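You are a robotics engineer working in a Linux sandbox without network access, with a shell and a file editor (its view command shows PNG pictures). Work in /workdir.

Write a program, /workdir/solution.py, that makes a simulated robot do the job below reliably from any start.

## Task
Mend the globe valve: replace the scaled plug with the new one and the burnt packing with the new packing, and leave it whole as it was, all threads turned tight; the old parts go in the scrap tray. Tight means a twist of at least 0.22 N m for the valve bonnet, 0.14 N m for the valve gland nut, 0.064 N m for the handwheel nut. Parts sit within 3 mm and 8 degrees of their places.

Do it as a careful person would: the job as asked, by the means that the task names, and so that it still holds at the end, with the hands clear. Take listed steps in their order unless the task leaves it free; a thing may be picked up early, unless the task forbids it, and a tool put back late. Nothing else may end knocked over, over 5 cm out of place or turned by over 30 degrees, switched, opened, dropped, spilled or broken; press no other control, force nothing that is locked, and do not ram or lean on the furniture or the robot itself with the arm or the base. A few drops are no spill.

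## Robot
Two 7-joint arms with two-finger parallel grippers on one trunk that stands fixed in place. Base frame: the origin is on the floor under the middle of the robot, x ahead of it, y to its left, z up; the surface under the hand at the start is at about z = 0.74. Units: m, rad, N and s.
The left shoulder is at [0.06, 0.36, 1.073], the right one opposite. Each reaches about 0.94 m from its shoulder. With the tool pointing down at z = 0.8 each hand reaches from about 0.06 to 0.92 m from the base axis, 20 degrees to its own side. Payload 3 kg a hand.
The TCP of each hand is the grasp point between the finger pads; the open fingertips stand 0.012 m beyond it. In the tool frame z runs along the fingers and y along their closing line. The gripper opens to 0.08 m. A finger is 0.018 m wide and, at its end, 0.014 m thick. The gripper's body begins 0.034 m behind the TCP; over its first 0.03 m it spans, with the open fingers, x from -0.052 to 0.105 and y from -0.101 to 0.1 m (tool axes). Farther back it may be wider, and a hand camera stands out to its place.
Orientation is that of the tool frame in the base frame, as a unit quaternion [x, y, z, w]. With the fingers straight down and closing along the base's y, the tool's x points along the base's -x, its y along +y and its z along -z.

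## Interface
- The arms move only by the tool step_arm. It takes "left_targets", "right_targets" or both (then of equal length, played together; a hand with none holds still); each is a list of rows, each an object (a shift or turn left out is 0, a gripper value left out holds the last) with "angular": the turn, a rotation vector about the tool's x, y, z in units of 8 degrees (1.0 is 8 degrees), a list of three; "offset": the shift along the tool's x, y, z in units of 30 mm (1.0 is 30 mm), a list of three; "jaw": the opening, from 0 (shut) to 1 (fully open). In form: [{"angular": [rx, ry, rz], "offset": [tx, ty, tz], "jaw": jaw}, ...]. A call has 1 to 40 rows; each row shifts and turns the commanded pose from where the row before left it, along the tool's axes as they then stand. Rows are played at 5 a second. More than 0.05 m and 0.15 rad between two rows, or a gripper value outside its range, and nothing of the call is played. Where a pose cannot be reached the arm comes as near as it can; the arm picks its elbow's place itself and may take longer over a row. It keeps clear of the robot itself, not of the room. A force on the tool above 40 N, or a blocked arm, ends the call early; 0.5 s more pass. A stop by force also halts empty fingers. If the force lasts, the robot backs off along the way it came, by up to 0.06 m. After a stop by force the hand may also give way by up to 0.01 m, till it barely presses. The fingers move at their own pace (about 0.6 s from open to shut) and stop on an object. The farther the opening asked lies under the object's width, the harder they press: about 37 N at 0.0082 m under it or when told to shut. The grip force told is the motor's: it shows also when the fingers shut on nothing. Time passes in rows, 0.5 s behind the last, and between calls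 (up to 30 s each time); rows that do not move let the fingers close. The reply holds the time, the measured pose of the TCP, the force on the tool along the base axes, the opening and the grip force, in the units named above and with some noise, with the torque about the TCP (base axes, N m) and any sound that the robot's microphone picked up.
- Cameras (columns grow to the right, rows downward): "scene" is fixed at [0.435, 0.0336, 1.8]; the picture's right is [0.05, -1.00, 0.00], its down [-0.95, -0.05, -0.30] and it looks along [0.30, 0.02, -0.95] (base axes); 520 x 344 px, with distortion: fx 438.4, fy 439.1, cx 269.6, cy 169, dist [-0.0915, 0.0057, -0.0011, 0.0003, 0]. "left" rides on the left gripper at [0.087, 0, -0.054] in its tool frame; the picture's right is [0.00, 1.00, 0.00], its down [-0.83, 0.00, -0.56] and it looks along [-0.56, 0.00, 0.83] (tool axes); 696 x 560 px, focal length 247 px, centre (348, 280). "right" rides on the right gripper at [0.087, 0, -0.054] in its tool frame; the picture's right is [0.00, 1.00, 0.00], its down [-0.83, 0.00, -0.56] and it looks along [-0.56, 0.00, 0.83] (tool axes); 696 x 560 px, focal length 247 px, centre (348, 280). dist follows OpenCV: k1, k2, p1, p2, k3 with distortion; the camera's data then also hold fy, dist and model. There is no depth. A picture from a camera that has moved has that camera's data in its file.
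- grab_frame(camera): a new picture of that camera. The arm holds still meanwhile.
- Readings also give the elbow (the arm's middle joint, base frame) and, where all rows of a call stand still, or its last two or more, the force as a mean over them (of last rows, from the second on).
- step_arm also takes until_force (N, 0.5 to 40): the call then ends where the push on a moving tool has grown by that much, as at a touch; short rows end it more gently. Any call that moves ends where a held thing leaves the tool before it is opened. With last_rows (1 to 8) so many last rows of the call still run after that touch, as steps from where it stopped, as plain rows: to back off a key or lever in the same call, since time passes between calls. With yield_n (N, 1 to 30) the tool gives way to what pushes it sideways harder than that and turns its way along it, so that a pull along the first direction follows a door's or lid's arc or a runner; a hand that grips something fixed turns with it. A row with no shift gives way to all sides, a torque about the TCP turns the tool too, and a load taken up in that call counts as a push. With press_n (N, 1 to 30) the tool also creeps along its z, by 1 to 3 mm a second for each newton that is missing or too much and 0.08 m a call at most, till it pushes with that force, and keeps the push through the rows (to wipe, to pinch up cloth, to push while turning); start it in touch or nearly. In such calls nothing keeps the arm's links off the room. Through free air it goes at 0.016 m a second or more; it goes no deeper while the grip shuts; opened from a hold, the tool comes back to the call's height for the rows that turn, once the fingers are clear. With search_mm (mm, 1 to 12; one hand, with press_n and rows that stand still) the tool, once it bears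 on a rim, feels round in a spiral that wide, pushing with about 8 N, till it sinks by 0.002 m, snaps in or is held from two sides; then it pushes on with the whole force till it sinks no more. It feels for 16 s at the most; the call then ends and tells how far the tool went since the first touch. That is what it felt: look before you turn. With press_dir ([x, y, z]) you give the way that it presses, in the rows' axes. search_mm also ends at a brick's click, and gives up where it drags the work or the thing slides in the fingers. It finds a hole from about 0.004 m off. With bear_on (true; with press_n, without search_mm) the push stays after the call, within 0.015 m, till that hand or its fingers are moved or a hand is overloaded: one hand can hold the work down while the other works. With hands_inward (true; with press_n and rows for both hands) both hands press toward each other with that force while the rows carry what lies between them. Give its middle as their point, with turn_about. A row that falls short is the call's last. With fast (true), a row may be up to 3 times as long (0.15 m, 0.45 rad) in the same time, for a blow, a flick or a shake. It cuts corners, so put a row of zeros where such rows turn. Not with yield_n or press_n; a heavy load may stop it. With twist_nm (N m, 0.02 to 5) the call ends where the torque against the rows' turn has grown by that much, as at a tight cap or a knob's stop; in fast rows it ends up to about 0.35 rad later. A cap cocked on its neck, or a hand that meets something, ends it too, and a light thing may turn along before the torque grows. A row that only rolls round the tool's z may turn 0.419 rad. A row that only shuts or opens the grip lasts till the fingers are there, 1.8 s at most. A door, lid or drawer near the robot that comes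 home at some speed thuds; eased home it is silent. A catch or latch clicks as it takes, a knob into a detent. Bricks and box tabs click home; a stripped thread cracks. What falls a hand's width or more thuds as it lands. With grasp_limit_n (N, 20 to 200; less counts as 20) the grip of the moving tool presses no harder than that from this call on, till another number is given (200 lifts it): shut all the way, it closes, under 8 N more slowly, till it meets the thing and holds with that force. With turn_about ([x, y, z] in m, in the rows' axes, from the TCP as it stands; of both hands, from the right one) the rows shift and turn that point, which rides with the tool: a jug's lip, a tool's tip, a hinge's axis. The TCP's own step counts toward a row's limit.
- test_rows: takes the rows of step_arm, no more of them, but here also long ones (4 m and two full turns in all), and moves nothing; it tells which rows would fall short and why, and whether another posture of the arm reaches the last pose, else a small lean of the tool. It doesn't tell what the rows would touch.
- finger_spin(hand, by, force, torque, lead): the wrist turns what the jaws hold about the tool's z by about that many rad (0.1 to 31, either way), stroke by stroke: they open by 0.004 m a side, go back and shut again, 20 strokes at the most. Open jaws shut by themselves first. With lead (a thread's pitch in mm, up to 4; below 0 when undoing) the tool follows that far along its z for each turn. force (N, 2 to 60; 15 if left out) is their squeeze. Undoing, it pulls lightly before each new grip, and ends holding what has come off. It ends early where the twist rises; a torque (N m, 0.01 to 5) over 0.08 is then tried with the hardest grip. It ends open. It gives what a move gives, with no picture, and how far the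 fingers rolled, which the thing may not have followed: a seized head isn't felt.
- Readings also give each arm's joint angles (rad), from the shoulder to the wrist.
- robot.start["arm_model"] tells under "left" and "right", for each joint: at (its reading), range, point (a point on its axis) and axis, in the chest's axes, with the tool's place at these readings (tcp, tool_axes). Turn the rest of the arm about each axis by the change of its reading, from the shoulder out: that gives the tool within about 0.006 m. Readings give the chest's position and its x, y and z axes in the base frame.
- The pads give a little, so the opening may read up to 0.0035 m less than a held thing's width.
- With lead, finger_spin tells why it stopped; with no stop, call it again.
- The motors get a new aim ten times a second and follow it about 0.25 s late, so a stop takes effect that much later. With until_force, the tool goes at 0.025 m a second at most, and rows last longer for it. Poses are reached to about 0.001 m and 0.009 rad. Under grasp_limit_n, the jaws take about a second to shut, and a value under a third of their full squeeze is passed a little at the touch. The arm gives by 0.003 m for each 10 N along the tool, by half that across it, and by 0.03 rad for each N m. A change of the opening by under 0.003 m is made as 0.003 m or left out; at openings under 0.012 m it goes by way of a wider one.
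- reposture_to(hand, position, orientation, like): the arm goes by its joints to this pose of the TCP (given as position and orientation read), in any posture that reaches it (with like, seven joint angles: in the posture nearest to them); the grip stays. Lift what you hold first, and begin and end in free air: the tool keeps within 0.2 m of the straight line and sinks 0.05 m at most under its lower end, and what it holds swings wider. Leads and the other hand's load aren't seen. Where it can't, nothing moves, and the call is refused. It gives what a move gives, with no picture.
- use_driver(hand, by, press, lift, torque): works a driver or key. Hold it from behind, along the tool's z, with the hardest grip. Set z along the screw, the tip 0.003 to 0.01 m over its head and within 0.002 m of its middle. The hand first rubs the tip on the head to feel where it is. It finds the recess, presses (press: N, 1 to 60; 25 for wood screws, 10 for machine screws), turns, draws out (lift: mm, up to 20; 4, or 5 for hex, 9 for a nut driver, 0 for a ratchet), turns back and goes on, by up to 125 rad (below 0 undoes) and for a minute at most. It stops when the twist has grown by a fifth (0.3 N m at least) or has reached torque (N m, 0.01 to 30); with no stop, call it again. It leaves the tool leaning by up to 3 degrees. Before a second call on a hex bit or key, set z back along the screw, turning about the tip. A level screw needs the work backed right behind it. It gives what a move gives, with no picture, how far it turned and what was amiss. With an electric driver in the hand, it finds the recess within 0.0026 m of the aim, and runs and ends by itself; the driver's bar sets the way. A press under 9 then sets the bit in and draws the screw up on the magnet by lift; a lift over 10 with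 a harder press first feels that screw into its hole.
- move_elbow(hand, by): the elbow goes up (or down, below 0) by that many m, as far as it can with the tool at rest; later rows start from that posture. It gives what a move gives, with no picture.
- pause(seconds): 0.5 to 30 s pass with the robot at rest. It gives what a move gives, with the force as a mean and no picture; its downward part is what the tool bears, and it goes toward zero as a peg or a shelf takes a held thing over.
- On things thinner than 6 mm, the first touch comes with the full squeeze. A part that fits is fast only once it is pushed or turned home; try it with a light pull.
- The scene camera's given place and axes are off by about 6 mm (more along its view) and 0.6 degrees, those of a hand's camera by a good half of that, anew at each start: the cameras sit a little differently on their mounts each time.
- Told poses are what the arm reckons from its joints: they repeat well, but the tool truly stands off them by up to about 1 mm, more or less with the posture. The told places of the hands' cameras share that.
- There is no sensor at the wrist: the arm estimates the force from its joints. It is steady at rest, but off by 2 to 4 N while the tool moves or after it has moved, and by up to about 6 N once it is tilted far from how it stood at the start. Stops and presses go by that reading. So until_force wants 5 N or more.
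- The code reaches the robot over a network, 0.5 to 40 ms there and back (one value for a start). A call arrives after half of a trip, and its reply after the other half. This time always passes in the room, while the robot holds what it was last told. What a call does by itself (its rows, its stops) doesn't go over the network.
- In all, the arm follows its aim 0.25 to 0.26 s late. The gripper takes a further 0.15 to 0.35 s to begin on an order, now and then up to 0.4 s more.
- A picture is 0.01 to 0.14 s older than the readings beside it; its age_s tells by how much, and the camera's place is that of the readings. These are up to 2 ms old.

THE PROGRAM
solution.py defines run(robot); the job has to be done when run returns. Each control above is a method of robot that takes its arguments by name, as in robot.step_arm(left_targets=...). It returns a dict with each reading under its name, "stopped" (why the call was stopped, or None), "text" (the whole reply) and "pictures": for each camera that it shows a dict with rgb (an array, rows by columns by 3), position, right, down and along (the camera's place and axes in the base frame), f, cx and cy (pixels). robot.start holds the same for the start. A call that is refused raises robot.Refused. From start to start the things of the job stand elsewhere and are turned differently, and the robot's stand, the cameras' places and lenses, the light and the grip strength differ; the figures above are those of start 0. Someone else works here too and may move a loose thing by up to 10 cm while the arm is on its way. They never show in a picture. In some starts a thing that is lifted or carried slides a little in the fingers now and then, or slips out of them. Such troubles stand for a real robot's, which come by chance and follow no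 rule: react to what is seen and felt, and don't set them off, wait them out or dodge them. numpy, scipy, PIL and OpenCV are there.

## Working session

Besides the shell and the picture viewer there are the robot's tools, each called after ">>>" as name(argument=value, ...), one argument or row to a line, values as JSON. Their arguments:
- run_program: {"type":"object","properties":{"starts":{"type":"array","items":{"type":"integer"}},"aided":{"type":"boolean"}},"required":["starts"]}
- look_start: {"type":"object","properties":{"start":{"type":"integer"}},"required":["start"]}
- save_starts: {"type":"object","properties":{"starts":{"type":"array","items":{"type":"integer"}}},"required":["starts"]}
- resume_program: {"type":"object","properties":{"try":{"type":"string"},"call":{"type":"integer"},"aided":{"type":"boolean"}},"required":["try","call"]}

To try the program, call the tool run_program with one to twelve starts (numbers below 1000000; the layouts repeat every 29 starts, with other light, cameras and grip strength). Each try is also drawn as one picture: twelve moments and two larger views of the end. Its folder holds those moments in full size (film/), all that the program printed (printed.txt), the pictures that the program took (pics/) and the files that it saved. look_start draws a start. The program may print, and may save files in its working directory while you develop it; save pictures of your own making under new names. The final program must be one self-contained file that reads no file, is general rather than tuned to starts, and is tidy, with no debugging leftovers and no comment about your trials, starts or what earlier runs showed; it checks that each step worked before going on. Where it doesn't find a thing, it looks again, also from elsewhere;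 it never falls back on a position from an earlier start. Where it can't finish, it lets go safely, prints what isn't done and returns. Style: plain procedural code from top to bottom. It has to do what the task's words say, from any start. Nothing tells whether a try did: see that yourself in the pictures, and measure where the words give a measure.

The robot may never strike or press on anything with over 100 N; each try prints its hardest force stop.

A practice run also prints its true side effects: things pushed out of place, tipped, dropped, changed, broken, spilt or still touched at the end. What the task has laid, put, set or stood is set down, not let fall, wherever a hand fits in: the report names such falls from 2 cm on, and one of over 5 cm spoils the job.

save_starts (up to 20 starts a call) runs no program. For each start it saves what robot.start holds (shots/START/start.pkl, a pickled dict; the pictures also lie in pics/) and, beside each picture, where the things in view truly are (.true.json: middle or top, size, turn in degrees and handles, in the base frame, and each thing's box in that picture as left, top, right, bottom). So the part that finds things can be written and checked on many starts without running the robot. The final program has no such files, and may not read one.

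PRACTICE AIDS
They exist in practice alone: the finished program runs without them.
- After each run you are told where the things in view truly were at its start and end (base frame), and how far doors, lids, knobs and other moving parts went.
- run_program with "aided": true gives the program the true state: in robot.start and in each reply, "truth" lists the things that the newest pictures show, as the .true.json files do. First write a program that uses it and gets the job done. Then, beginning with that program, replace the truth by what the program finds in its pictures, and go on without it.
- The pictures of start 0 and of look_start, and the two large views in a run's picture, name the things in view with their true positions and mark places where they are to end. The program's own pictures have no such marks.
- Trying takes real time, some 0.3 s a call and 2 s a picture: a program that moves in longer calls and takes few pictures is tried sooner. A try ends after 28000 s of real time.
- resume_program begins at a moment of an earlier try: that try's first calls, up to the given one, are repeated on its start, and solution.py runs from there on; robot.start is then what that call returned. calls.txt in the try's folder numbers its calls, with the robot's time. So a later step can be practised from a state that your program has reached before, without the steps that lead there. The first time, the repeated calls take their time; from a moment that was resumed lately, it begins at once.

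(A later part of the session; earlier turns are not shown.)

```bash
cd /workdir && cat src/c_room.py src/d_see.py
```

```text
# ---------------------------------------------------------------- room for the hand

def box_points(xs, ys, zs, spacing=0.012):
    grid = [np.linspace(a, b, int(np.ceil(abs(b - a) / spacing)) + 1) for a, b in (xs, ys, zs)]
    return np.stack(np.meshgrid(*grid), -1).reshape(-1, 3)


HAND_BODY = np.vstack([
    box_points((-0.02, 0.02), (-0.10, 0.10), (-0.10, -0.034)),
    box_points((-0.052, -0.028), (-0.03, 0.03), (-0.078, -0.042)),
    box_points((0.074, 0.108), (-0.022, 0.022), (-0.08, -0.047)),
    box_points((0.02, 0.074), (-0.022, 0.022), (-0.08, -0.062)),
    box_points((-0.045, 0.045), (-0.045, 0.045), (-0.26, -0.10), 0.02),
])


def finger_points(opening):
    pad = box_points((-0.009, 0.009), (0, 0.014), (-0.006, FINGERTIP), 0.007)
    bar = box_points((-0.009, 0.009), (0.004, 0.016), (-0.034, -0.006), 0.007)
    bar[:, 1] -= 0.7 * (bar[:, 2] + 0.006)
    finger = np.vstack([pad, bar]) + [0, opening / 2, 0]
    return np.vstack([finger, finger * [1, -1, 1]])


def box_gap(points, middle, yaw, size, top):
    local = (points - [*middle[:2], 0]) @ spin(yaw)
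    beyond = np.column_stack([np.abs(local[:, :2]) - np.array(size) / 2, points[:, 2] - top])
    return np.linalg.norm(np.maximum(beyond, 0), axis=1) + np.minimum(beyond.max(1), 0)


def rod_gap(points, foot, axis, length, radius):
    along = (points - foot) @ axis
    across = np.linalg.norm(points - foot - np.outer(along, axis), axis=1)
    beyond = np.column_stack([across - radius, np.abs(along - length / 2) - length / 2])
    return np.linalg.norm(np.maximum(beyond, 0), axis=1) + np.minimum(beyond.max(1), 0)


def clutter_gap(points):
    """Distance from the flat things on the table, such as the board and the tray."""
    corner, distances = scene['bare']
    across = sample(distances, (points - corner)[:, 1::-1] / MAP_CELL)
    above = points[:, 2] - TABLE - 0.022
    return np.where(across > 0, np.hypot(across, np.maximum(above, 0)), above)


def gap(points, skip=None):
    """Distance of each point from the valve, the tray's walls, the leaflet and the loose parts."""
    valve, yaw = scene['valve'], scene['valve yaw']
    gaps = [box_gap(points, valve, yaw, BASE_SIZE, FLOORS['base']),
            box_gap(points, valve, yaw, (0.04, 0.106), TABLE + 0.066),
            rod_gap(points, valve, UP, BODY_TOP, 0.025)]
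    gaps += [box_gap(points, valve + side * heading(yaw + np.pi / 2), yaw, (0.068, 0.016), TABLE + 0.072)
             for side in (-0.044, 0.044)]
    gaps += [rod_gap(points, valve + UP * z, UP, PARTS[name]['tall'], PARTS[name]['wide'] / 2)
             for name, z in fitted.items()]
    gaps += [rod_gap(points, part['foot'], part['axes'][:, 2], PARTS[name]['tall'], PARTS[name]['wide'] / 2)
             for name, part in loose.items() if name != skip]
    if 'tray' in scene:
        gaps.append(np.maximum(box_gap(points, *scene['tray'], TRAY_SIZE + 0.002, TABLE + 0.022),
                               -box_gap(points, *scene['tray'], TRAY_SIZE - 0.01, np.inf)))
    if 'leaflet' in scene:
        middle, yaw = scene['leaflet']
        local = (points - middle) @ spin(yaw)
        gaps.append(np.maximum(0.38 * local[:, 2] - 0.92 * local[:, 0], np.abs(local[:, 1]) - LEAFLET_WIDTH / 2))
    return np.min(gaps, 0)


def room(pose, opening, skip=None):
    """How much room the hand has at a pose and on its way down to it."""
    axes = axes_of(pose)
    body = HAND_BODY @ axes.T + pose[:3]
    fingers = finger_points(opening) @ axes.T + pose[:3]
    return min(body[:, 2].min() - TABLE + 0.004, gap(body).min(), clutter_gap(body).min(),
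               gap(fingers, skip).min() + 0.004, gap(np.vstack([body, fingers]) + UP * 0.06, skip).min() + 0.004)


def free_spot(hands, margin=0.07):
    """A bare place in front of the valve that these hands reach."""
    valve = scene['valve']
    spots = box_points((-0.29, -0.13), (-0.3, 0.3), (0, 0), 0.01) + valve
    space = np.minimum(gap(spots), clutter_gap(spots))
    cost = np.linalg.norm(spots - valve, axis=1) + 10 * np.maximum(margin - space, 0)
    for hand in hands:
        away = np.linalg.norm(spots[:, :2] - link['shoulder'][hand][:2], axis=1)
        cost += 0.3 * np.abs(away - 0.5) + 20 * np.maximum(away - 0.72, 0) + 20 * np.maximum(0.36 - away, 0)
    return spots[np.argmin(cost)]


# ---------------------------------------------------------------- pictures

def view_of(picture, camera, point, axes):
    """A picture taken with the tool at this pose: the camera's place and maps of the colours and edges."""
    colours = cv2.GaussianBlur(picture['rgb'].astype(np.float32), (0, 0), 0.7) / camera['white']
    tones = np.sqrt(colours + 0.05)
    vivid = tones + CHROMA * (tones - tones.mean(2, keepdims=True))
    dx, dy = (cv2.Sobel(vivid, cv2.CV_32F, *order, scale=0.125) for order in ((1, 0), (0, 1)))
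    edges = np.dstack([(dx * dx - dy * dy).mean(2), (2 * dx * dy).mean(2), (dx * dx + dy * dy).mean(2)])
    grain = cv2.GaussianBlur(edges[..., :2] / (edges[..., 2:] + FAINT ** 2), (0, 0), 0.6)
    logs = np.log(colours + 0.02)
    hues = np.dstack([logs.mean(2), logs[..., 0] - logs[..., 1], logs[..., 1] - logs[..., 2]])
    return dict(eye=point + axes @ camera['place'], axes=axes @ camera['axes'], focal=picture['f'],
                centre=np.array([picture['cx'], picture['cy']]) - 0.5, hues=hues, edges=edges, grain=grain,
                clear=np.ones(colours.shape[:2], np.float32))


def project(view, points):
    local = (points - view['eye']) @ view['axes']
    return view['centre'] + view['focal'] * local[..., :2] / np.maximum(local[..., 2:], 1e-3)


def sample(image, pixels, method=cv2.INTER_LINEAR):
    """Values of an image at an array of pixels with one or two leading axes."""
    if pixels.ndim == 2:
        return sample(image, pixels[None], method)[0]
    return cv2.remap(image, np.asarray(pixels, np.float32), None, method)


def hull(pixels):
    return cv2.convexHull(pixels.clip(-3000, 3000).round().astype(np.int32))


def blank_out(view, points):
    points = points[(points - view['eye']) @ view['axes'][:, 2] > 0.01]
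    if len(points):
        cv2.fillConvexPoly(view['clear'], hull(project(view, points)), 0)


def look(hand):
    """A new view from a hand, with the parts of it that the hands hide left out."""
    call('pause', seconds=0.5)
    view = view_of(call('grab_frame', camera=hand)['pictures'][hand], cameras[hand], *tool(hand))
    for which in {hand, link['holding'] or hand}:
        (point, axes), fingers = tool(which), finger_points(reading(which, 'opening'))
        for side in (-1, 1):
            for piece in (fingers[:, 2] >= -0.006, fingers[:, 2] <= -0.006):
                blank_out(view, point + fingers[piece & (side * fingers[:, 1] > 0)] @ axes.T)
        blank_out(view, point + box_points((-0.03, 0.03), (-0.1, 0.1), (-0.08, -0.03)) @ axes.T)
    return view


def novelty(hues, first):
    """How surely each pixel differs from an earlier view from the same place, from 0 to 1."""
    square = np.ones((3, 3))
    beyond = np.maximum(hues - cv2.dilate(first, square), cv2.erode(first, square) - hues).clip(0)
    change = cv2.GaussianBlur(np.linalg.norm(beyond / np.float32([0.1, 0.06, 0.08]), axis=2), (0, 0), 1.5)
    return cv2.dilate(1 - np.exp(-change ** 2), np.ones((5, 5)))


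def likeness(hues, colour, shade=0.0):
    """How near some hues come to a colour in some depth of shadow, from 0 to 1."""
    mean, spread = np.float32(COLOURS[colour][:2])
    mean[0] -= shade
    return np.exp(-0.5 * (((hues - mean) / spread) ** 2).sum(-1))


# ---------------------------------------------------------------- fitting outlines to edges

def dashes(corners, spacing=0.0012):
    """An outline is a set of short dashes, each given by its two ends. These run along a path."""
    paths = [np.linspace(a, b, int(np.linalg.norm(np.subtract(b, a)) / spacing) + 2)
             for a, b in zip(corners, corners[1:])]
    return np.vstack([np.stack([path[:-1], path[1:]], 1) for path in paths])


def ring(radius, z, spacing=0.0012):
    angles = np.linspace(0, TURN, int(TURN * radius / spacing) + 8)
    path = np.column_stack([radius * np.cos(angles), radius * np.sin(angles), np.full(len(angles), z)])
    return np.stack([path[:-1], path[1:]], 1)


def unhidden(sections, outline, eye):
    """The dashes that a turned shape does not hide from the eye."""
    solid = np.zeros((800, 140), np.uint8)
    for section in sections:
        cv2.fillPoly(solid, [np.round(4000 * section).astype(np.int32)], 1)
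    solid = cv2.erode(solid, np.ones((3, 3), np.uint8))
    middle = outline.mean(1)
    way = (eye - middle) / np.linalg.norm(eye - middle, axis=1, keepdims=True)
    rays = middle[:, None] + way[:, None] * np.arange(0.001, 0.09, 0.001)[:, None]
    places = 4000 * np.dstack([np.hypot(rays[..., 0], rays[..., 1]), rays[..., 2]])
    return outline[~sample(solid, places, cv2.INTER_NEAREST).any(1)]


def turned_outline(sections, eye):
    """The rims and the sides of a turned shape as seen from a point in its own frame."""
    outline = [ring(radius, z) for section in sections for radius, z in section if radius > 0]
    toward, away = np.arctan2(eye[1], eye[0]), np.hypot(eye[0], eye[1])
    for section in sections:
        for (r0, z0), (r1, z1) in zip(section, section[1:]):
            if z1 > z0 + 0.002:
                cosine = (r0 + (r1 - r0) / (z1 - z0) * (eye[2] - z0)) / max(away, 1e-6)
                for angle in toward + np.array([-1, 1]) * np.arccos(cosine) if abs(cosine) < 1 else []:
                    outline.append(dashes([r0 * heading(angle) + UP * z0, r1 * heading(angle) + UP * z1]))
    return unhidden(sections, np.vstack(outline), eye)


def normals_of(pixels):
    """Unit normals of projected dashes, and their doubled angles as the edge maps hold them."""
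    angle = np.arctan2(*(pixels[:, 0] - pixels[:, 1]).T * [[-1], [1]])
    return np.column_stack([np.cos(angle), np.sin(angle)]), np.column_stack([np.cos(2 * angle), np.sin(2 * angle)])


def match(view, outline, shifts):
    """How well an outline lies on edges of the picture, from -1 to 1, for each of some shifts."""
    ends = project(view, outline + shifts.mean(0))
    lengths = np.linalg.norm(ends[:, 0] - ends[:, 1], axis=1)
    middles, moves = (np.float32(points @ view['axes']).T for points in (outline.mean(1) - view['eye'], shifts))
    x, y, depth = middles[:, None] + moves[..., None]
    scale = np.float32(view['focal']) / np.maximum(depth, 1e-3)
    pixels = cv2.merge([x * scale + float(view['centre'][0]), y * scale + float(view['centre'][1])])
    weights = sample(view['clear'], pixels) * np.float32(lengths / lengths.sum())
    grain = (sample(view['grain'], pixels) * weights[..., None]).reshape(len(shifts), -1)
    return grain @ normals_of(ends)[1].ravel() / np.maximum(weights.sum(1), 0.6)


def snap(view, pixels, reach):
    """For each projected dash, the best edge across it: its pixel, the normal and a weight."""
    middle, (normal, doubled) = pixels.mean(1), normals_of(pixels)
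    steps = np.arange(-reach, reach + 0.1, 0.25)
    edges = sample(view['edges'], middle[:, None] + steps[:, None] * normal[:, None], cv2.INTER_CUBIC)
    strength = (edges[..., :2] * doubled[:, None]).sum(2).clip(0)
    inner = strength[:, 1:-1]
    worth = (inner >= strength[:, :-2]) * (inner > strength[:, 2:]) * inner / (inner + 4 * FAINT ** 2)
    best = (worth * np.exp(-(steps[1:-1] / reach) ** 2)).argmax(1)
    weight = worth[np.arange(len(best)), best] * sample(view['clear'], middle)
    return middle + steps[1:-1][best, None] * normal, normal, weight


def settle(view, outline_of, guess, spread):
    """Adjusts some values, each free by about its spread, till the outline lies on the edges."""
    values = guess = np.array(guess, float)
    for reach in (3.5, 2.5, 1.75, 1.75):
        target, normal, weight = snap(view, project(view, outline_of(values)), reach)

        def errors(trial):
            misses = ((project(view, outline_of(trial).mean(1)) - target) * normal).sum(1)
            return np.append(weight * misses / (1 + misses ** 2) ** 0.25, 2 * (trial - guess) / spread)
        values = least_squares(errors, values, x_scale=spread, max_nfev=8).x
    return values


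def grid(reach, spacing, height=0.0):
    return box_points((-reach, reach), (-reach, reach), (-height, height), spacing)


def pad_outline(opening):
    """The straight edges of the two black pads, in the tool's frame."""
    pad = np.vstack([dashes(np.array(path) / 1000 + PAD_SHIFT, 0.0007) for path in (
        [(9, 1.8, 12), (9, 9.38, 12), (9, 9.38, -2.4)],
        [(7, 7.96, -3.39), (-7.44, 7.96, -3.39), (-7.44, -0.24, -3.39), (-7.44, -0.24, 1.6)])]) + [0, opening / 2, 0]
    return np.vstack([pad, pad * [1, -1, 1]])


def calibrate(hand):
    """Finds how the camera really sits on the hand from where it sees the pads. False if it can't make them out."""
    picture = call('grab_frame', camera=hand)['pictures'][hand]
    point, axes = tool(hand)
    camera = {'place': axes.T @ (picture['position'] - point),
              'axes': axes.T @ np.column_stack([picture['right'], picture['down'], picture['along']]),
              'white': np.median(picture['rgb'][:280].reshape(-1, 3), 0).astype(np.float32)}
    view = view_of(picture, camera, np.zeros(3), np.eye(3))
    pads, shifts = pad_outline(reading(hand, 'opening')), grid(0.013, 0.001, 0.013)
    scores = np.concatenate([match(view, pads[::2], some) for some in np.array_split(shifts, 4)])

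    def roll(values):
        return Rotation.from_rotvec(values[3] * camera['axes'][:, 2]).as_matrix()
    values = settle(view, lambda trial: pads @ roll(trial).T + trial[:3], [*shifts[scores.argmax()], 0],
                    np.full(4, 0.01))
    camera.update(place=roll(values).T @ (camera['place'] - values[:3]), axes=roll(values).T @ camera['axes'])
    if scores.max() > 0.6:
        cameras[hand] = camera
    return hand in cameras
```

```bash
cd /workdir && cat src/d_find.py
```

```text
# ---------------------------------------------------------------- finding things

def sections_of(heights):
    """The half sections of some parts that stand on one axis at these heights, in metres."""
    return [np.array(SECTIONS[name]) / 1000 + [0, z] for name, z in heights.items()]


def shape(name, bonnet_at=0.0):
    """The sections of a part that is off the valve. The spindle slides in its bonnet, which comes last."""
    return sections_of({name: 0.0, 'bonnet': bonnet_at} if name == 'spindle' else {name: 0.0})


def underside(name, axis):
    """How far a part reaches below its foot when its axis points this way."""
    radius, z = np.vstack(shape(name)).T
    return (radius * np.hypot(axis[0], axis[1]) - z * axis[2]).max()


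def middle_of(name, foot, axes):
    return foot + axes[:, 2] * PARTS[name]['tall'] / 2


def level_map(middle, reach):
    """A square of points, level with and round a point, as rows along x and columns along y."""
    steps = np.arange(-reach, reach, MAP_CELL)
    return middle + np.dstack(np.meshgrid(steps, steps, [0.0], indexing='ij'))


def candidates(views, colour, middle, reach, size):
    """Places level with a point where the views agree on a patch of a colour, the likeliest first."""
    points, total, weight = level_map(middle, reach), 0, 0
    for view in views:
        pixels = project(view, points)
        seen = sample(view['clear'], pixels) * (0.2 / np.linalg.norm(points - view['eye'], axis=2)) ** 2
        busy = cv2.GaussianBlur(np.linalg.norm(view['grain'], axis=2), (0, 0), 2) if size < 0.01 else 1
        alike = np.dstack([likeness(view['hues'], colour, shade) * busy * view.get('new', 1) for shade in SHADES])
        total, weight = total + seen[..., None] * sample(alike, pixels), weight + seen[..., None]
    near, round_about = (cv2.GaussianBlur(total / (weight + 0.1), (0, 0), k * size / MAP_CELL) for k in (1, 3))
    worth = (near - 1.5 * round_about).max(2)
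    peaks = (worth == cv2.dilate(worth, np.ones((13, 13)))) & (worth > 0.01)
    return points[peaks][np.argsort(-worth[peaks])]


def best_views(views, point, count):
    """The views that show a point from nearest and are least hidden round it."""
    def worth(view):
        clear = sample(view['clear'], project(view, point + grid(0.015, 0.005)))
        return clear.mean() / np.linalg.norm(view['eye'] - point)
    return sorted(views, key=worth)[-count:]


def scan(views, outlines, shifts):
    """The best match over some shifts, and that shift; each view has its own outline."""
    scores = [match(view, outline, shifts) for view, outline in zip(views, outlines)]
    scores = (np.mean(scores, 0) + np.max(scores, 0)) / 2
    return scores.max(), shifts[scores.argmax()]


def fit_rigid(views, outline, middle, shifts, yaws):
    """The match, place and yaw of an outline of straight edges."""
    best = (-1, middle, 0.0)
    for yaw in yaws:
        score, shift = scan(views, [outline @ spin(yaw).T + middle] * len(views), shifts)
        best = max(best, (score, middle + shift, yaw), key=lambda fit: fit[0])
    return best


def rectangle(x, y, z, spacing=0.003):
    return dashes([(-x, -y, z), (x, -y, z), (x, y, z), (-x, y, z), (-x, -y, z)], spacing)


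def find_tray(views, middle, reach):
    rim = rectangle(*(TRAY_SIZE / 2 - 0.001), 0.021, 0.005)
    shifts, yaws = grid(0.024, 0.002), np.radians(np.arange(0, 180, 3))
    fits = [fit_rigid(best_views(views, point, 2), rim, point - UP * 0.01, shifts, yaws)
            for point in candidates(views, 'yellow', middle + UP * 0.01, reach, 0.03)[:3]]
    score, middle, yaw = max(fits, key=lambda fit: fit[0], default=(0, None, None))
    if score > 0.3:
        scene['tray'] = middle, yaw
    return score > 0.3


def in_tray(point):
    middle, yaw = scene['tray']
    return (np.abs((point - middle) @ spin(yaw))[:2] < TRAY_SIZE / 2).all()


def find_leaflet(views):
    half = LEAFLET_WIDTH / 2
    corners = [(0.06, -half, 0.15), (0, -half, 0.001), (0, half, 0.001), (0.06, half, 0.15)]
    ahead, yaws = box_points((0.06, 0.35), (0, 0), (0, 0), 0.001), np.radians(np.arange(-25, 25, 0.5))
    score, middle, yaw = fit_rigid(views, dashes(corners[1:3], 0.006), scene['valve'], ahead, yaws)
    aside = np.outer(np.arange(-0.2, 0.2, 0.002), heading(yaw + np.pi / 2))
    if score > 0.3:
        scene['leaflet'] = fit_rigid(views, dashes(corners, 0.006), middle, aside, [yaw])[1:]


def map_table(views):
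    """Notes for each place on the table how far it is from anything that is not bare table."""
    points = level_map(scene['valve'], 0.6)
    bare = np.max([sample(likeness(view['hues'], 'table') * view['clear'], project(view, points))
                   for view in views], 0)
    bare = cv2.medianBlur((bare > 0.25).astype(np.uint8), 11)
    scene['bare'] = points[0, 0], MAP_CELL * cv2.distanceTransform(bare, cv2.DIST_L2, 5)


def fit_valve(views, foot, shifts):
    """The best match and shift of the valve as it is built up now, or with a lost part still on it; and the outline."""
    fits = []
    for extra in [{}] + [standing(name, rest_height(name)) for name in lost if name in PARTS]:
        sections = sections_of({'body': 0.0, **fitted, **extra})
        outlines = [turned_outline(sections, view['eye'] - foot) + foot for view in views]
        fits.append((*scan(views, [outline[::2] for outline in outlines], shifts), outlines[0]))
    return max(fits, key=lambda fit: fit[0])


def find_valve(views, middle, reach):
    """Looks for the valve, built up as far as it now is, within a reach of a point."""
    fits = [(0, middle)]
    for point in candidates(views, 'copper', middle + UP * 0.06, reach, 0.015)[:3]:
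        foot = point - UP * 0.06
        score, shift, _ = fit_valve(views, foot, grid(0.04, 0.0012))
        fits.append((score, foot + shift))
    score, foot = max(fits, key=lambda fit: fit[0])
    if score > 0.3:
        scene['valve'] = foot
        see_valve_yaw(views)
    return score > 0.3


def see_valve_yaw(views):
    clamps = np.vstack([rectangle(0.026, 0.0058, 0.065) + [0, y, 0] for y in (-0.0438, 0.0438)])
    outline = np.vstack([clamps, rectangle(0.044, 0.0695, 0.018)])
    score, _, yaw = fit_rigid(views, outline, scene['valve'], grid(0.002, 0.001), np.radians(np.arange(-90, 90)))
    if score > 0.3:
        scene['valve yaw'] = yaw


def see_valve(hand):
    """Returns a view of the valve, and finds its axis afresh unless a lost part may be hiding it."""
    view, foot = look(hand), scene['valve']
    score, shift, outline = fit_valve([view], foot, grid(0.008, 0.0007))
    if score < 0.3:
        if not find_valve([view], foot, 0.16):
            lost['valve'] = foot
            top = max(fitted, key=fitted.get, default=None)
            if top in REVERSIBLE:
                lose(top, foot)
        raise Setback('the valve is not where it was')
    if all('plug' in name for name in lost.keys() & PARTS.keys()):
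        shift = settle(view, lambda trial: outline + trial, shift, np.array([0.003, 0.003, 0.0001]))
        scene['valve'] = foot + shift * [1, 1, 0]
    return view


def silhouette(view, sections, foot, axes):
    """The pixels that a turned shape covers."""
    covered = np.zeros(view['clear'].shape, np.uint8)
    for section in sections:
        rims = [project(view, ring(radius, z, 0.004)[:, 0] @ axes.T + foot) for radius, z in section]
        for pair in zip(rims, rims[1:]):
            cv2.fillConvexPoly(covered, hull(np.vstack(pair)), 1)
    return covered


def unexplained(view, name):
    """A view without the things that might be mistaken for a part."""
    view, valve = {**view, 'clear': view['clear'].copy()}, scene['valve']
    solids = [(shape(other), part['foot'], part['axes']) for other, part in loose.items() if other != name]
    for solid in [(sections_of({'body': 0.0, **fitted}), valve, np.eye(3)), *solids]:
        view['clear'] *= 1 - cv2.dilate(silhouette(view, *solid), np.ones((7, 7)))
    for side in (-1, 1):
        clamp = box_points((-0.032, 0.032), (0.036 * side, 0.052 * side), (0.018, 0.071))
        blank_out(view, valve + clamp @ spin(scene['valve yaw']).T)
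    if 'leaflet' in scene:
        middle, yaw = scene['leaflet']
        wedge = box_points((0, 0.16), (-LEAFLET_WIDTH / 2 - 0.01, LEAFLET_WIDTH / 2 + 0.01), (0, 0.1), 0.02)
        blank_out(view, middle + wedge[wedge[:, 0] >= 0.4 * wedge[:, 2]] @ spin(yaw).T)
    return view


def tint(view, name, foot, axes):
    """How well a loose part's colour fills its silhouette and ends there, from 0 to 1. Steel is like the table."""
    inside, colour = silhouette(view, shape(name)[-1:], foot, axes), PARTS[name]['colour']
    outside = cv2.dilate(inside, np.ones((11, 11))) - cv2.dilate(inside, np.ones((5, 5)))
    regions = [view['hues'][region * view['clear'] > 0] for region in (inside, outside)]
    within, beyond = (np.array([likeness(hues, colour, shade).sum() / max(len(hues), 9) for shade in SHADES])
                      for hues in regions)
    return np.clip((within - beyond * (colour != 'steel')).max() / COLOURS[colour][2], 0, 1)


def height_on_valve(view, name):
    """The height at which the view shows a part on the valve, or None. The spindle is known by its bonnet."""
    valve, rest, fits = scene['valve'], rest_height(name), [(0.3, None)]
    shown = 'bonnet' if name == 'spindle' else name
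    others = sections_of({'body': 0.0, **fitted})
    for z in np.arange(rest - 0.003, min(rest + 0.05, SPINDLE_TIP + 0.004), 0.0005):
        outline = turned_outline(sections_of({shown: standing(name, z)[shown]}), view['eye'] - valve)
        outline = unhidden(others, outline, view['eye'] - valve)
        if len(outline):
            within = sample(view['hues'], project(view, valve + outline.mean(1) * [0.85, 0.85, 1]))
            coloured = min(max(likeness(within, PARTS[shown]['colour'], shade).mean() for shade in SHADES) / 0.25, 1)
            across = np.outer(np.linspace(-0.001, 0.001, 5), view['axes'][:, 0])
            fits.append((scan([view], [outline + valve], across)[0] * coloured, z))
    return max(fits, key=lambda fit: fit[0])[1]


def resting(name, point, tilt, toward):
    """Foot and axes of a part that rests over a point of a floor, with its axis tilted toward a heading."""
    axes = spin(toward) @ Rotation.from_rotvec([0, tilt, 0]).as_matrix()
    return point - axes[:, 2] * [1, 1, 0] * PARTS[name]['tall'] / 2 + UP * underside(name, axes[:, 2]), axes


def part_outline(view, name, foot, axes):
    """The outline of a loose part in its own frame; for the spindle, that of its bonnet."""
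    return turned_outline(shape(name)[-1:], (view['eye'] - foot) @ axes)


def stances(name):
    """The tilts and headings in which a part may come to rest."""
    headings = np.arange(0, np.pi if name in REVERSIBLE else TURN, np.pi / 12)
    tilts = np.radians(LYING.get(name, [90]))
    flipped = [(np.pi, 0.0)] if name in ('nut', 'gland') else []
    return [(0.0, 0.0)] + flipped + [(tilt, toward) for tilt in tilts for toward in headings]


def fit_loose(views, name, point, reach):
    """Fits of a part in each stance round a point, the best first: score, the point under it, tilt and heading."""
    point, fits = np.array([*point[:2], floor_under(point, 0.0) + 0.0045]), []
    shifts = grid(reach, 1.7 * np.linalg.norm(views[-1]['eye'] - point) / views[-1]['focal'])
    shifts = np.vstack([shifts - UP * 0.0045, shifts + UP * 0.0045])
    for tilt, toward in stances(name):
        foot, axes = resting(name, point, tilt, toward)
        outlines = [part_outline(view, name, foot, axes)[::2] @ axes.T + foot for view in views]
        score, shift = scan(views, outlines, shifts)
        score *= max(tint(view, name, foot + shift, axes) for view in views)
        fits.append((score, point + shift, tilt, toward))
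        if len(fits) == 2 and max(fits[0][0], score) > 0.75:
            break
    return sorted(fits, key=lambda fit: -fit[0])


def floor_under(point, z):
    """The height of what a part rests on that is seen over a point at about a height."""
    if in_tray(point):
        return FLOORS['tray']
    if (np.abs((point - scene['valve']) @ spin(scene['valve yaw']))[:2] < BASE_SIZE / 2).all():
        return FLOORS['base']
    return FLOORS['board' if z > TABLE + 0.006 and clutter_gap(point[None])[0] < 0.01 else 'table']


def refine(view, name, fit):
    """Makes a fit exact and puts it on a floor."""
    _, point, tilt, toward = fit
    outline = part_outline(view, name, *resting(name, point, tilt, toward))

    def placed(values):
        foot, axes = resting(name, values[:3], *values[3:])
        return outline @ axes.T + foot
    lying = 0 < tilt < np.pi
    play = [0.15 if lying and PARTS[name]['tall'] > 0.04 else 0.0001, 0.15 if lying else 0.0001]
    values = settle(view, placed, [*point, tilt, toward], np.array([0.01, 0.01, 0.01, *play]))
    floor = floor_under(values[:3], values[2])
    values[:3] += (values[:3] - view['eye']) * (floor - values[2]) / (values[2] - view['eye'][2])
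    values = settle(view, placed, values, np.array([0.01, 0.01, 0.0001, *play]))
    score = match(view, placed(values), np.zeros((1, 3)))[0] * tint(view, name, *resting(name, values[:3], *values[3:]))
    return score, np.array([*values[:2], floor]), *values[3:]


def likely_places(views, name, middle, reach, count):
    """For each patch of a part's colour its fits there, the best patch first."""
    level = np.array([*middle[:2], TABLE + 0.003 + min(PARTS[name]['tall'] / 2, 0.015)])
    points = candidates(views, PARTS[name]['colour'], level, reach, min(PARTS[name]['wide'] / 3, 0.009))
    points = [point for point in points[:60] if gap(point[None] + UP * 0.02, name)[0] > 0.005
              and min(distance(hand, point) for hand in SIDE) < 0.95]
    places = [fit_loose(best_views(views, point, 2), name, point, 0.01 + PARTS[name]['tall'] / 6)
              for point in points[:count]]
    return sorted(places, key=lambda fits: -fits[0][0])


def crispness(view, name, foot, axes):
    """Like the score of a fit, but faint edges count for less; it tells a part's stances apart."""
    pixels = project(view, part_outline(view, name, foot, axes) @ axes.T + foot)
    strength = (sample(view['edges'], pixels.mean(1))[:, :2] * normals_of(pixels)[1]).sum(1).clip(0)
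    weights = np.linalg.norm(pixels[:, 0] - pixels[:, 1], axis=1) * sample(view['clear'], pixels.mean(1))
    return weights @ (strength / (strength + CRISP ** 2)) / max(weights.sum(), 1) * tint(view, name, foot, axes)


def same_way(name, axis, other):
    return (abs(axis @ other) if name in REVERSIBLE else axis @ other) > 0.9


def agreed_fit(view, name, fits):
    """Of some fits at one place, the one that this look and the earlier ones at that place speak for most."""
    place, said = opinions.get(name, (None, []))
    if not said or apart(place, fits[0][1]) > 0.012:
        said = [[(UP, 0.03)]]
    poses = [resting(name, *fit[1:]) for fit in fits]
    worths = np.array([crispness(view, name, *pose) for pose in poses])
    axes = [pose[1][:, 2] for pose in poses]
    earlier = [sum(max(worth * same_way(name, axis, other) for other, worth in opinion) for opinion in said)
               for axis in axes]
    opinions[name] = fits[0][1], [*said, list(zip(axes, (worths - worths.max() + 0.15).clip(0)))]
    return fits[np.argmax(worths + earlier)]


def see_loose(view, name, near):
    """Finds a loose part exactly in a close view, at or about a point. Its score, or zero if it is not there."""
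    view = unexplained(view, name)
    fits = [refine(view, name, fit) for fit in fit_loose([view], name, near, 0.014)[:8]]
    if max(fit[0] for fit in fits) < 0.65:
        fits += [refine(view, name, fit) for some in likely_places([view], name, near, 0.13, 4)[:2] for fit in some[:6]]
    trust = [fit[0] * (1.5 if apart(fit[1], near) < 0.012 else 1) for fit in fits]
    score, place = fits[np.argmax(trust)][:2]
    if max(trust) < PARTS[name]['least']:
        return 0.0
    rivals = [fit for fit in fits if apart(fit[1], place) < 0.008 and fit[0] > score / 2]
    _, point, tilt, toward = agreed_fit(view, name, rivals)
    foot, axes = resting(name, point, tilt, toward)
    if name == 'wheel':
        axes = spin(spoke_yaw(view, foot + axes[:, 2] * 0.005) - toward) @ axes
    forget(name)
    loose[name] = {'foot': foot, 'axes': axes, 'floor': point[2]}
    return score


def spoke_yaw(view, middle):
    """The yaw of the handwheel's four spokes."""
    angles = np.radians(np.arange(360))
    rays = np.column_stack([np.cos(angles), np.sin(angles), 0 * angles])
    points = middle + UP * 0.0015 + rays * np.linspace(0.016, 0.019, 4)[:, None, None]
    red = likeness(sample(view['hues'], project(view, points)), 'red').mean(0)
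    return np.angle(red @ np.exp(4j * angles)) / 4


def see_held(hand, view):
    """Corrects how the held part sits in the fingers, if the view shows that it has slid or swung between the pads."""
    grip, (point, axes) = held[hand], tool(hand)
    name, pivot = grip['name'], np.array([0, 0, 0.005])
    upright = (axes @ grip['axes'])[2, 2] > 0.7
    eye = ((view['eye'] - point) @ axes - grip['foot']) @ grip['axes']
    outline, limit = turned_outline(shape(name, -BONNET_HANG * upright), eye), 24 if upright else 39
    slides, fits = box_points((-0.008, 0.008), (0, 0), (-0.003, 0.02), 0.0005), []
    for angle in np.radians(np.arange(-limit, limit + 1, 3)):
        turn = Rotation.from_rotvec([0, angle, 0]).as_matrix()
        foot, inside = pivot + turn @ (grip['foot'] - pivot), turn @ grip['axes']
        scores = match(view, (outline @ inside.T + foot) @ axes.T + point, slides @ axes.T)
        scores -= 0.2 * (np.abs(slides[:, 0]) > 0.0002) + 0.12 * (angle != 0) + 8 * np.abs(slides[:, 2])
        fits.append((scores.max(), foot + slides[scores.argmax()], inside))
    score, foot, inside = max(fits, key=lambda fit: fit[0])
    if score > 0.25:
        grip.update(foot=foot, axes=inside)
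```

```bash
cd /workdir && cat src/d_search.py src/e_handle.py
```

```text
# ---------------------------------------------------------------- looking about

def look_from(hand, point, yaw=0.0):
    """A view with the open hand upright at a point, or as near to it as the arm reaches."""
    point = point - max(distance(hand, point) - 0.75, 0) * heading(bearing(hand, point))
    travel(hand, make_pose(point, yaw), 0.08)
    return look(hand)


def look_at(point):
    """A view of a place on the table from as low as there is room for."""
    hand = min(SIDE, key=lambda hand: distance(hand, point))
    yaw = bearing(hand, point)
    over = np.array([*point[:2], TABLE]) - max(distance(hand, point) - 0.75, 0.02) * heading(yaw)
    heights = [z for z in (0.08, 0.11, 0.15) if room(make_pose(over + UP * z, yaw), 0.08) > 0.025]
    return look_from(hand, over + UP * min(heights, default=0.24), yaw)


def look_round(turn=0.0):
    """Views of the table on both sides of the valve and in front of it; those seen before tell what is new."""
    views = [look_from(hand, scene['lookout'] + [x, y, 0], turn * SIDE[hand]) for hand, x, y in (
        ('left', -0.2, 0.3), ('left', -0.02, 0.33), ('left', -0.05, 0.12), ('left', -0.25, 0.05),
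        ('right', -0.2, -0.2), ('right', -0.03, -0.2))]
    for view, first in zip(views, [] if turn else scene.get('first views', [])):
        view['new'] = novelty(view['hues'], first)
    return views


def search_valve():
    """Looks for the valve with both hands, from one place after another."""
    for ahead, aside in ((0.46, -0.14), (0.40, -0.26), (0.55, -0.05)):
        views = []
        for hand in SIDE:
            point = link['shoulder'][hand] + [ahead, aside * SIDE[hand], -0.03]
            travel(hand, make_pose(point, 0.0), 0.08)
            if hand in cameras or calibrate(hand):
                views.append(look(hand))
        if len(views) == 2 and find_valve(views, np.array([0.65, 0, TABLE]), 0.35):
            lost.pop('valve', None)
            return
    raise Setback('the valve is not to be seen')


def search_tray():
    for turn in (0.0, 0.4):
        if find_tray(look_round(turn), scene['valve'], 0.55):
            lost.pop('tray', None)
            return
    raise Setback('the scrap tray is not to be seen')


def seen_on_valve(name):
    """Looks from two sides whether a part is on the valve, and notes its height there."""
    hand = valve_hands()[0]
    for turn in (0.0, -0.7):
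        view = over_valve(hand, SPINDLE_TIP + 0.03, bearing(hand, scene['valve']) + turn * SIDE[hand], 0.08)
        height = height_on_valve(view, name)
        if height is not None:
            note_fitted(name, height)
            return True
    return False


def felt_on_valve(name):
    """Pinches its way down the valve's axis for a part. One that hangs or leans there is set down on the table."""
    hand, size, spindle = valve_hands()[0], PARTS[name], 'spindle' in fitted
    lowest = max(rest_height(name) + size['grip'], LOWEST_OVER_SPINDLE if spindle else 0.0)
    yaw, highest = bearing(hand, scene['valve']), max(valve_top() + min(size['tall'], 0.03), lowest)
    opening = 0.045 if 'wheel' in fitted else 0.08
    over_valve(hand, SPINDLE_TIP + 0.05, yaw, opening)
    for height in np.arange(lowest, highest + 0.013, 0.013)[::-1]:
        touched = feel(hand, make_pose(on_axis(height), yaw), force=8, step=0.005)
        width = set_jaws(hand, 0)
        if width < (0.75 * size['jaws'] if spindle else 0.003):
            set_jaws(hand, opening)
            if touched:
                break
        elif spindle and height == lowest and not touched:
            set_jaws(hand, clearing(name))
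            note_fitted(name, rest_height(name))
            return True
        else:
            forget(name)
            held[hand] = dict(name=name, foot=UP * size['grip'], axes=DOWN, width=width)
            draw_off(hand)
            set_down(hand, free_spot([hand]))
            return True
    return False


def promising(views, name):
    """The places on the table where some views may show a part."""
    places = likely_places([unexplained(view, name) for view in views], name, scene['valve'], 0.55, 10)
    return [fits[0][1] for fits in places[:4] if fits[0][0] > 0.15]


def inspect(name, places):
    """Takes a close look at some places. True if one shows a part beyond doubt; else the best sighting is noted."""
    best, sighting = 0.0, None
    for place in places:
        score = see_loose(look_at(place), name, place)
        if score > PARTS[name]['least'] + 0.15:
            return True
        if score > best:
            best, sighting = score, loose[name]
    if sighting:
        loose[name] = sighting
    return False


def search_table(name):
    """Looks all over the table for a part, and once more at a doubtful sighting."""
    doubtful = [middle_of(name, loose[name]['foot'], loose[name]['axes'])] if name in loose else []
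    forget(name)
    for turn in (0.0, 0.4):
        inspect(name, promising(look_round(turn), name) + doubtful)
        if name in loose:
            return
    print(f'The {name} is nowhere to be seen.')


def search(name):
    """Looks for something that is lost; for a part, round where it was last, on the valve and all over the table."""
    if name in ('valve', 'tray'):
        return search_valve() if name == 'valve' else search_tray()
    last = lost[name]
    if apart(last, scene['valve']) > 0.07 and inspect(name, [last]):
        return
    lost[name] = last
    if not (name != 'follower' and seen_on_valve(name)) and not felt_on_valve(name):
        search_table(name)


def survey():
    """Finds the valve, the tray, the leaflet, the bare parts of the table and the two spares."""
    search_valve()
    scene['lookout'] = scene['valve'] + UP * 0.25
    views = look_round()
    find_valve(best_views(views, scene['valve'] + UP * 0.1, 3), scene['valve'], 0.05)
    map_table(views)
    find_leaflet(views)
    if not find_tray(views, scene['valve'], 0.55):
        search_tray()
    for name in ('new plug', 'new packing'):
        if not inspect(name, promising(views, name)):
            search_table(name)
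        if name not in loose:
            raise Setback(f'the {name} is not to be seen')
    scene['first views'] = [view['hues'] for view in views]


# ---------------------------------------------------------------- picking up and setting down

def clearing(name):
    """The opening with which the fingers pass round a part."""
    return min(PARTS[name]['jaws'] + CLEARANCE, 0.08)


def close_on(hand, name, foot, axes):
    """Shuts the fingers and notes how the part sits in them; the pads square it up as they close."""
    width, size, lying = set_jaws(hand, 0), PARTS[name], abs(axes[2, 2]) < 0.7
    point, tool_axes = tool(hand)
    middle, axes = tool_axes.T @ (middle_of(name, foot, axes) - point), tool_axes.T @ axes
    by_ends = abs(axes[1, 2]) > 0.7
    if lying and size['tall'] < 0.02:
        by_ends = abs(width - size['tall']) < abs(width - size['jaws'])
    if abs(width - size['tall' if by_ends else 'jaws']) > 0.004:
        set_jaws(hand, max(width + CLEARANCE, clearing(name)))
        lose(name, point)
        raise Setback(f'the fingers shut to {1000 * width:.1f} mm, which is not the {name}')
    if name in REVERSIBLE and axes[2, 2] > 0:
        axes = axes * [1, -1, -1]
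    squared = axes[:, 2] * ([0, 1, 0] if by_ends else [1, 0, 1])
    axes = Rotation.from_rotvec(swing(axes[:, 2], squared)).as_matrix() @ axes
    forget(name)
    held[hand] = dict(name=name, foot=middle * [1, 0, 1] - axes[:, 2] * size['tall'] / 2, axes=axes, width=width)


def width_across(name, axis):
    """How wide a part is between the pads, given its axis in the tool's frame."""
    return PARTS[name]['tall' if abs(axis[1]) > 0.7 else 'jaws']


def standing_tilt(axis):
    """The tilt of the tool at which a part stands upright, given its axis in the tool's frame."""
    return np.pi / 2 if abs(axis[1]) > 0.7 else np.arctan2(-axis[0], -axis[2])


def laying_tilt(standing):
    """The tilt of the tool at which a part lies, given that at which it stands."""
    return standing - np.copysign(np.pi / 2, standing)


def held_foot(hand):
    point, axes = tool(hand)
    return point + axes @ held[hand]['foot']


def let_go(hand):
    grip = held.pop(hand)
    set_jaws(hand, grip['width'] + CLEARANCE)


def carrying_pose(hand, foot, yaw):
    """The pose with this yaw that has the held part upright on that foot."""
    pose = make_pose(foot, yaw, standing_tilt(held[hand]['axes'][:, 2]))
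    return shifted(pose, -axes_of(pose) @ held[hand]['foot'])


def wrist_in_reach(hand, pose):
    fingers = axes_of(pose)[:, 2]
    wrist = pose[:3] - 0.207 * fingers - link['shoulder'][hand]
    along = wrist @ fingers
    return np.hypot(np.sqrt(wrist @ wrist - along ** 2) - 0.088, along) < REACH - 0.08


def awkwardness(hand, pose, opening, skip=None):
    """What a pose near the table costs: much where the hand barely fits, without end where it can't go."""
    if SIDE[hand] * pose[1] < -0.27 or not all(wrist_in_reach(hand, at_height(pose, z)) for z in (pose[2], TRAVEL)):
        return np.inf
    space, ahead = room(pose, opening, skip), bearing(hand, pose[:3])
    fingers = axes_of(pose)[:, 2]
    inward = np.hypot(*fingers[:2]) - fingers @ heading(ahead)
    cost = 0.2 * abs(pose[3] - ahead) + inward - 60 * min(space, 0.025) + TIGHT * (space < 0.004)
    return cost if space > -0.001 else np.inf


def first_reachable(hand, choices):
    """Of choices that begin with a cost and a pose, the cheapest that the arm can get to from above."""
    for choice in sorted(choices, key=lambda choice: choice[0])[:12]:
        if choice[0] < np.inf:
            go_home(OTHER[hand])
            high = max(aim[hand][2], TRAVEL)
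            if reachable(hand, at_height(aim[hand], high), at_height(choice[1], TRAVEL), choice[1]):
                return choice
    return None


def lowest_finger(pose):
    """How far the fingertips reach below the TCP."""
    return -(finger_points(0) @ axes_of(pose).T)[:, 2].min()


def grasp_point(name, yaw):
    """The point of a loose part that the pads should cover: near its top if it is long, else its middle."""
    part, size = loose[name], PARTS[name]
    axis = part['axes'][:, 2]
    near_top = size['tall'] > 0.02 and axis[2] > -0.7 and abs(axis @ heading(yaw + np.pi / 2)) < 0.7
    return part['foot'] + axis * (size['grip'] - 0.004 if near_top else size['tall'] / 2)


def grasp_pose(name, yaw, tilt, ahead):
    pose = make_pose(grasp_point(name, yaw) + ahead * heading(yaw), yaw, tilt)
    pose = shifted(pose, -0.004 * axes_of(pose)[:, 2])
    return at_height(pose, max(pose[2], loose[name]['floor'] + lowest_finger(pose) + 0.001))


def grasp_choices(hand, name):
    """Ways to take a loose part, in four ranks: straight from above, fit to stand it up with, other, and tight."""
    part, ranks = loose[name], ([], [], [], [])
    axis, middle = part['axes'][:, 2], mid_yaw(hand, part['foot'])
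    yaws = middle + np.radians(np.arange(-150, 151, 15))
    if abs(axis[2]) < 0.7:
        yaws = middle + wrap(np.arctan2(axis[1], axis[0]) + np.arange(4) * np.pi / 2 - middle)
    blocked = [bad for bad in scene['blocked'] if apart(bad, part['foot']) < 0.04]
    hemmed = blocked or gap(middle_of(name, part['foot'], part['axes'])[None], name)[0] < 0.02
    tilts = np.radians([0, 9, 14, 18, 22, 26, 35, 45, -9, -16, -22, -27, -32, -38, -48])
    for yaw, tilt, ahead in product(yaws[np.abs(yaws - middle) < 2.7], tilts, (0, -0.005, 0.005) if hemmed else (0,)):
        pose = grasp_pose(name, yaw, tilt, ahead)
        inside = axis @ axes_of(pose)
        needed = standing_tilt(-inside if name in REVERSIBLE and inside[2] > 0 else inside)
        opening = width_across(name, inside) + CLEARANCE
        tips = finger_points(opening) @ axes_of(pose).T + pose[:3]
        cost = awkwardness(hand, pose, opening, name) + 6 * np.mean(clutter_gap(tips) < -0.01) + 100 * abs(ahead)
        cost += sum(TIGHT if apart(bad, pose) < 0.003 else 1 for bad in blocked if abs(wrap(yaw - bad[3], np.pi)) < 0.6)
        rank = 0 if abs(needed) < 0.05 else 1 if (-1.45 if name == 'spindle' else -1.33) < needed < 0.82 else 2
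        placing = tilt if rank == 0 else needed if rank == 1 else laying_tilt(needed)
        ranks[3 if cost > TIGHT / 2 else rank].append((cost + 2 * abs(placing), pose, yaw, tilt, ahead))
    return ranks


def pick_up(hand, name, yaw, tilt, ahead):
    """Takes a loose part in a way that was planned for how it was last seen."""
    pose, before = grasp_pose(name, yaw, tilt, ahead), loose[name]
    opening = width_across(name, before['axes'][:, 2] @ axes_of(pose)) + CLEARANCE
    middle = middle_of(name, before['foot'], before['axes'])
    travel(hand, shifted(pose, UP * (0.05 + 0.06 * max(tilt, 0))), opening)
    if not see_loose(look(hand), name, middle):
        lose(name, middle)
        raise Setback(f'the {name} is not where it was')
    part = loose[name]
    axis, moved = part['axes'][:, 2], np.linalg.norm(middle_of(name, part['foot'], part['axes']) - middle)
    if moved > 0.015 or not same_way(name, axis, before['axes'][:, 2]):
        raise Setback(f'the {name} has moved')
    if abs(axis[2]) < 0.7:
        yaw += wrap(np.arctan2(axis[1], axis[0]) - yaw, np.pi / 2)
    pose = grasp_pose(name, yaw, tilt, ahead)
    glide(hand, shifted(pose, UP * 0.025))
    on_floor = pose[2] - lowest_finger(pose) < part['floor'] + 0.002
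    if feel(hand, shifted(pose, -UP * 0.004 * on_floor), step=0.001 if on_floor else 0.004):
        if tool(hand)[0][2] - lowest_finger(pose) > grasp_point(name, yaw)[2] + 0.0005:
            scene['blocked'].append(pose)
            raise Setback(f'something is in the way of the fingers at the {name}')
        move(hand, shifted(aim[hand], UP * min(0.0012, PARTS[name]['tall'] / 10)))
    close_on(hand, name, part['foot'], part['axes'])
    glide(hand, shifted(aim[hand], UP * 0.03))


def placing_pose(hand, spot, yaw, tilt):
    """The pose in which the held part is over a spot and either it or a fingertip touches down."""
    grip, pose = held[hand], make_pose(spot, yaw, tilt)
    foot, axes = axes_of(pose) @ grip['foot'], axes_of(pose) @ grip['axes']
    depth = max(underside(grip['name'], axes[:, 2]) - foot[2], lowest_finger(pose))
    return shifted(pose, UP * depth - middle_of(grip['name'], foot, axes) * [1, 1, 0])


def placing_tilts(hand):
    """Tilts of the tool for standing the held part, for laying it, and none; a squat part settles by itself."""
    upright = standing_tilt(held[hand]['axes'][:, 2])
    slacks = np.radians([0, 8, 15, 22] if PARTS[held[hand]['name']]['tall'] < 0.035 else [0])
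    return [goal - np.clip(goal, -slack, slack) for goal in (upright, laying_tilt(upright)) for slack in slacks] + [0.0]


def placing_choices(hand, spot, tilt):
    """Ways to set the held part down; one that will lie should have its foot pointing away from the arm."""
    choices, away = [], heading(bearing(hand, spot) + 0.7 * SIDE[hand])
    for yaw in mid_yaw(hand, spot) + np.radians(np.arange(-150, 151, 15)):
        pose = placing_pose(hand, spot, yaw, tilt)
        pointing = axes_of(pose) @ held[hand]['axes'][:, 2] @ away
        choices.append((awkwardness(hand, pose, held[hand]['width'] + CLEARANCE) + pointing, pose, yaw))
    return choices


def set_down(hand, spot, view=None):
    """Sets the held part on a spot of the table or the tray, upright if that can be done."""
    name = held[hand]['name']
    see_held(hand, view or look(hand))
    for tilt in placing_tilts(hand):
        choice = first_reachable(hand, placing_choices(hand, spot, tilt))
        if choice:
            break
    else:
        raise Setback(f'there is no way to set the {name} down')
    pose = choice[1]
    travel(hand, shifted(pose, UP * (0.018 + BONNET_HANG * (name == 'spindle') * (1 + (abs(tilt) > 0.3)))))
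    feel(hand, shifted(pose, -UP * 0.008))
    opinions[name] = spot, [[(axes_of(pose) @ held[hand]['axes'][:, 2], 0.07)]]
    let_go(hand)
    lose(name, spot)
    glide(hand, shifted(aim[hand], UP * (0.05 + 0.06 * max(tilt, 0))))
    if not see_loose(look(hand), name, spot):
        raise Setback(f'the {name} is not where it was set down')


def plan_grasp(name, hands, last_rank):
    """The best hand and way, up to a rank, to take a loose part that is wanted upright in one of some hands."""
    nearest = sorted(SIDE, key=lambda hand: distance(hand, loose[name]['foot']))
    ranks = {hand: grasp_choices(hand, name) for hand in SIDE}
    for rank, hand in [(0, hand) for hand in hands] + list(product(range(last_rank + 1), nearest)):
        choice = first_reachable(hand, ranks[hand][rank])
        if choice:
            return hand, name, *choice[2:]
    return None


def plan_step(name, hands):
    """A way to take a loose part or, if it is hemmed in, to take another one from beside it."""
    foot, axis = loose[name]['foot'], loose[name]['axes'][:, 2]
    beside = [other for other, part in loose.items() if other != name and not scrapped(other)
              and rod_gap(part['foot'][None], foot, axis, PARTS[name]['tall'], PARTS[other]['wide'] / 2)[0] < 0.03]
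    for which, last_rank in [(name, 2), *((other, 2) for other in beside), (name, 3)]:
        way = plan_grasp(which, hands, last_rank)
        if way:
            return way
    lose(name, foot)
    raise Setback(f'there is no way to take hold of the {name}')


def fetch(name, hands, upright=True):
    """Gets a loose part into one of these hands, by way of a nearer spot if it has to be taken anew."""
    if name not in loose:
        lose(name, scene['valve'])
        raise Missing(f'the {name} has not been found')
    for _ in range(6):
        hand, taken, *way = plan_step(name, hands)
        pick_up(hand, taken, *way)
        if taken == name and hand in hands and (not upright or abs(standing_tilt(held[hand]['axes'][:, 2])) < 0.05):
            return hand
        set_down(hand, free_spot({hand, hands[0]}))
    raise Setback(f'the {name} does not come to stand')


def make_safe():
    """Lifts the hands clear, lets go of the wheel and sets down whatever is held."""
    for hand in SIDE:
        if hand != link['holding'] and hand not in link['home']:
            if hand not in held and reading(hand, 'finger_force') > 5:
                set_jaws(hand, reading(hand, 'opening') + CLEARANCE)
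            rise(hand)
    release_wheel()
    for hand in list(held):
        set_down(hand, free_spot([hand]))
```

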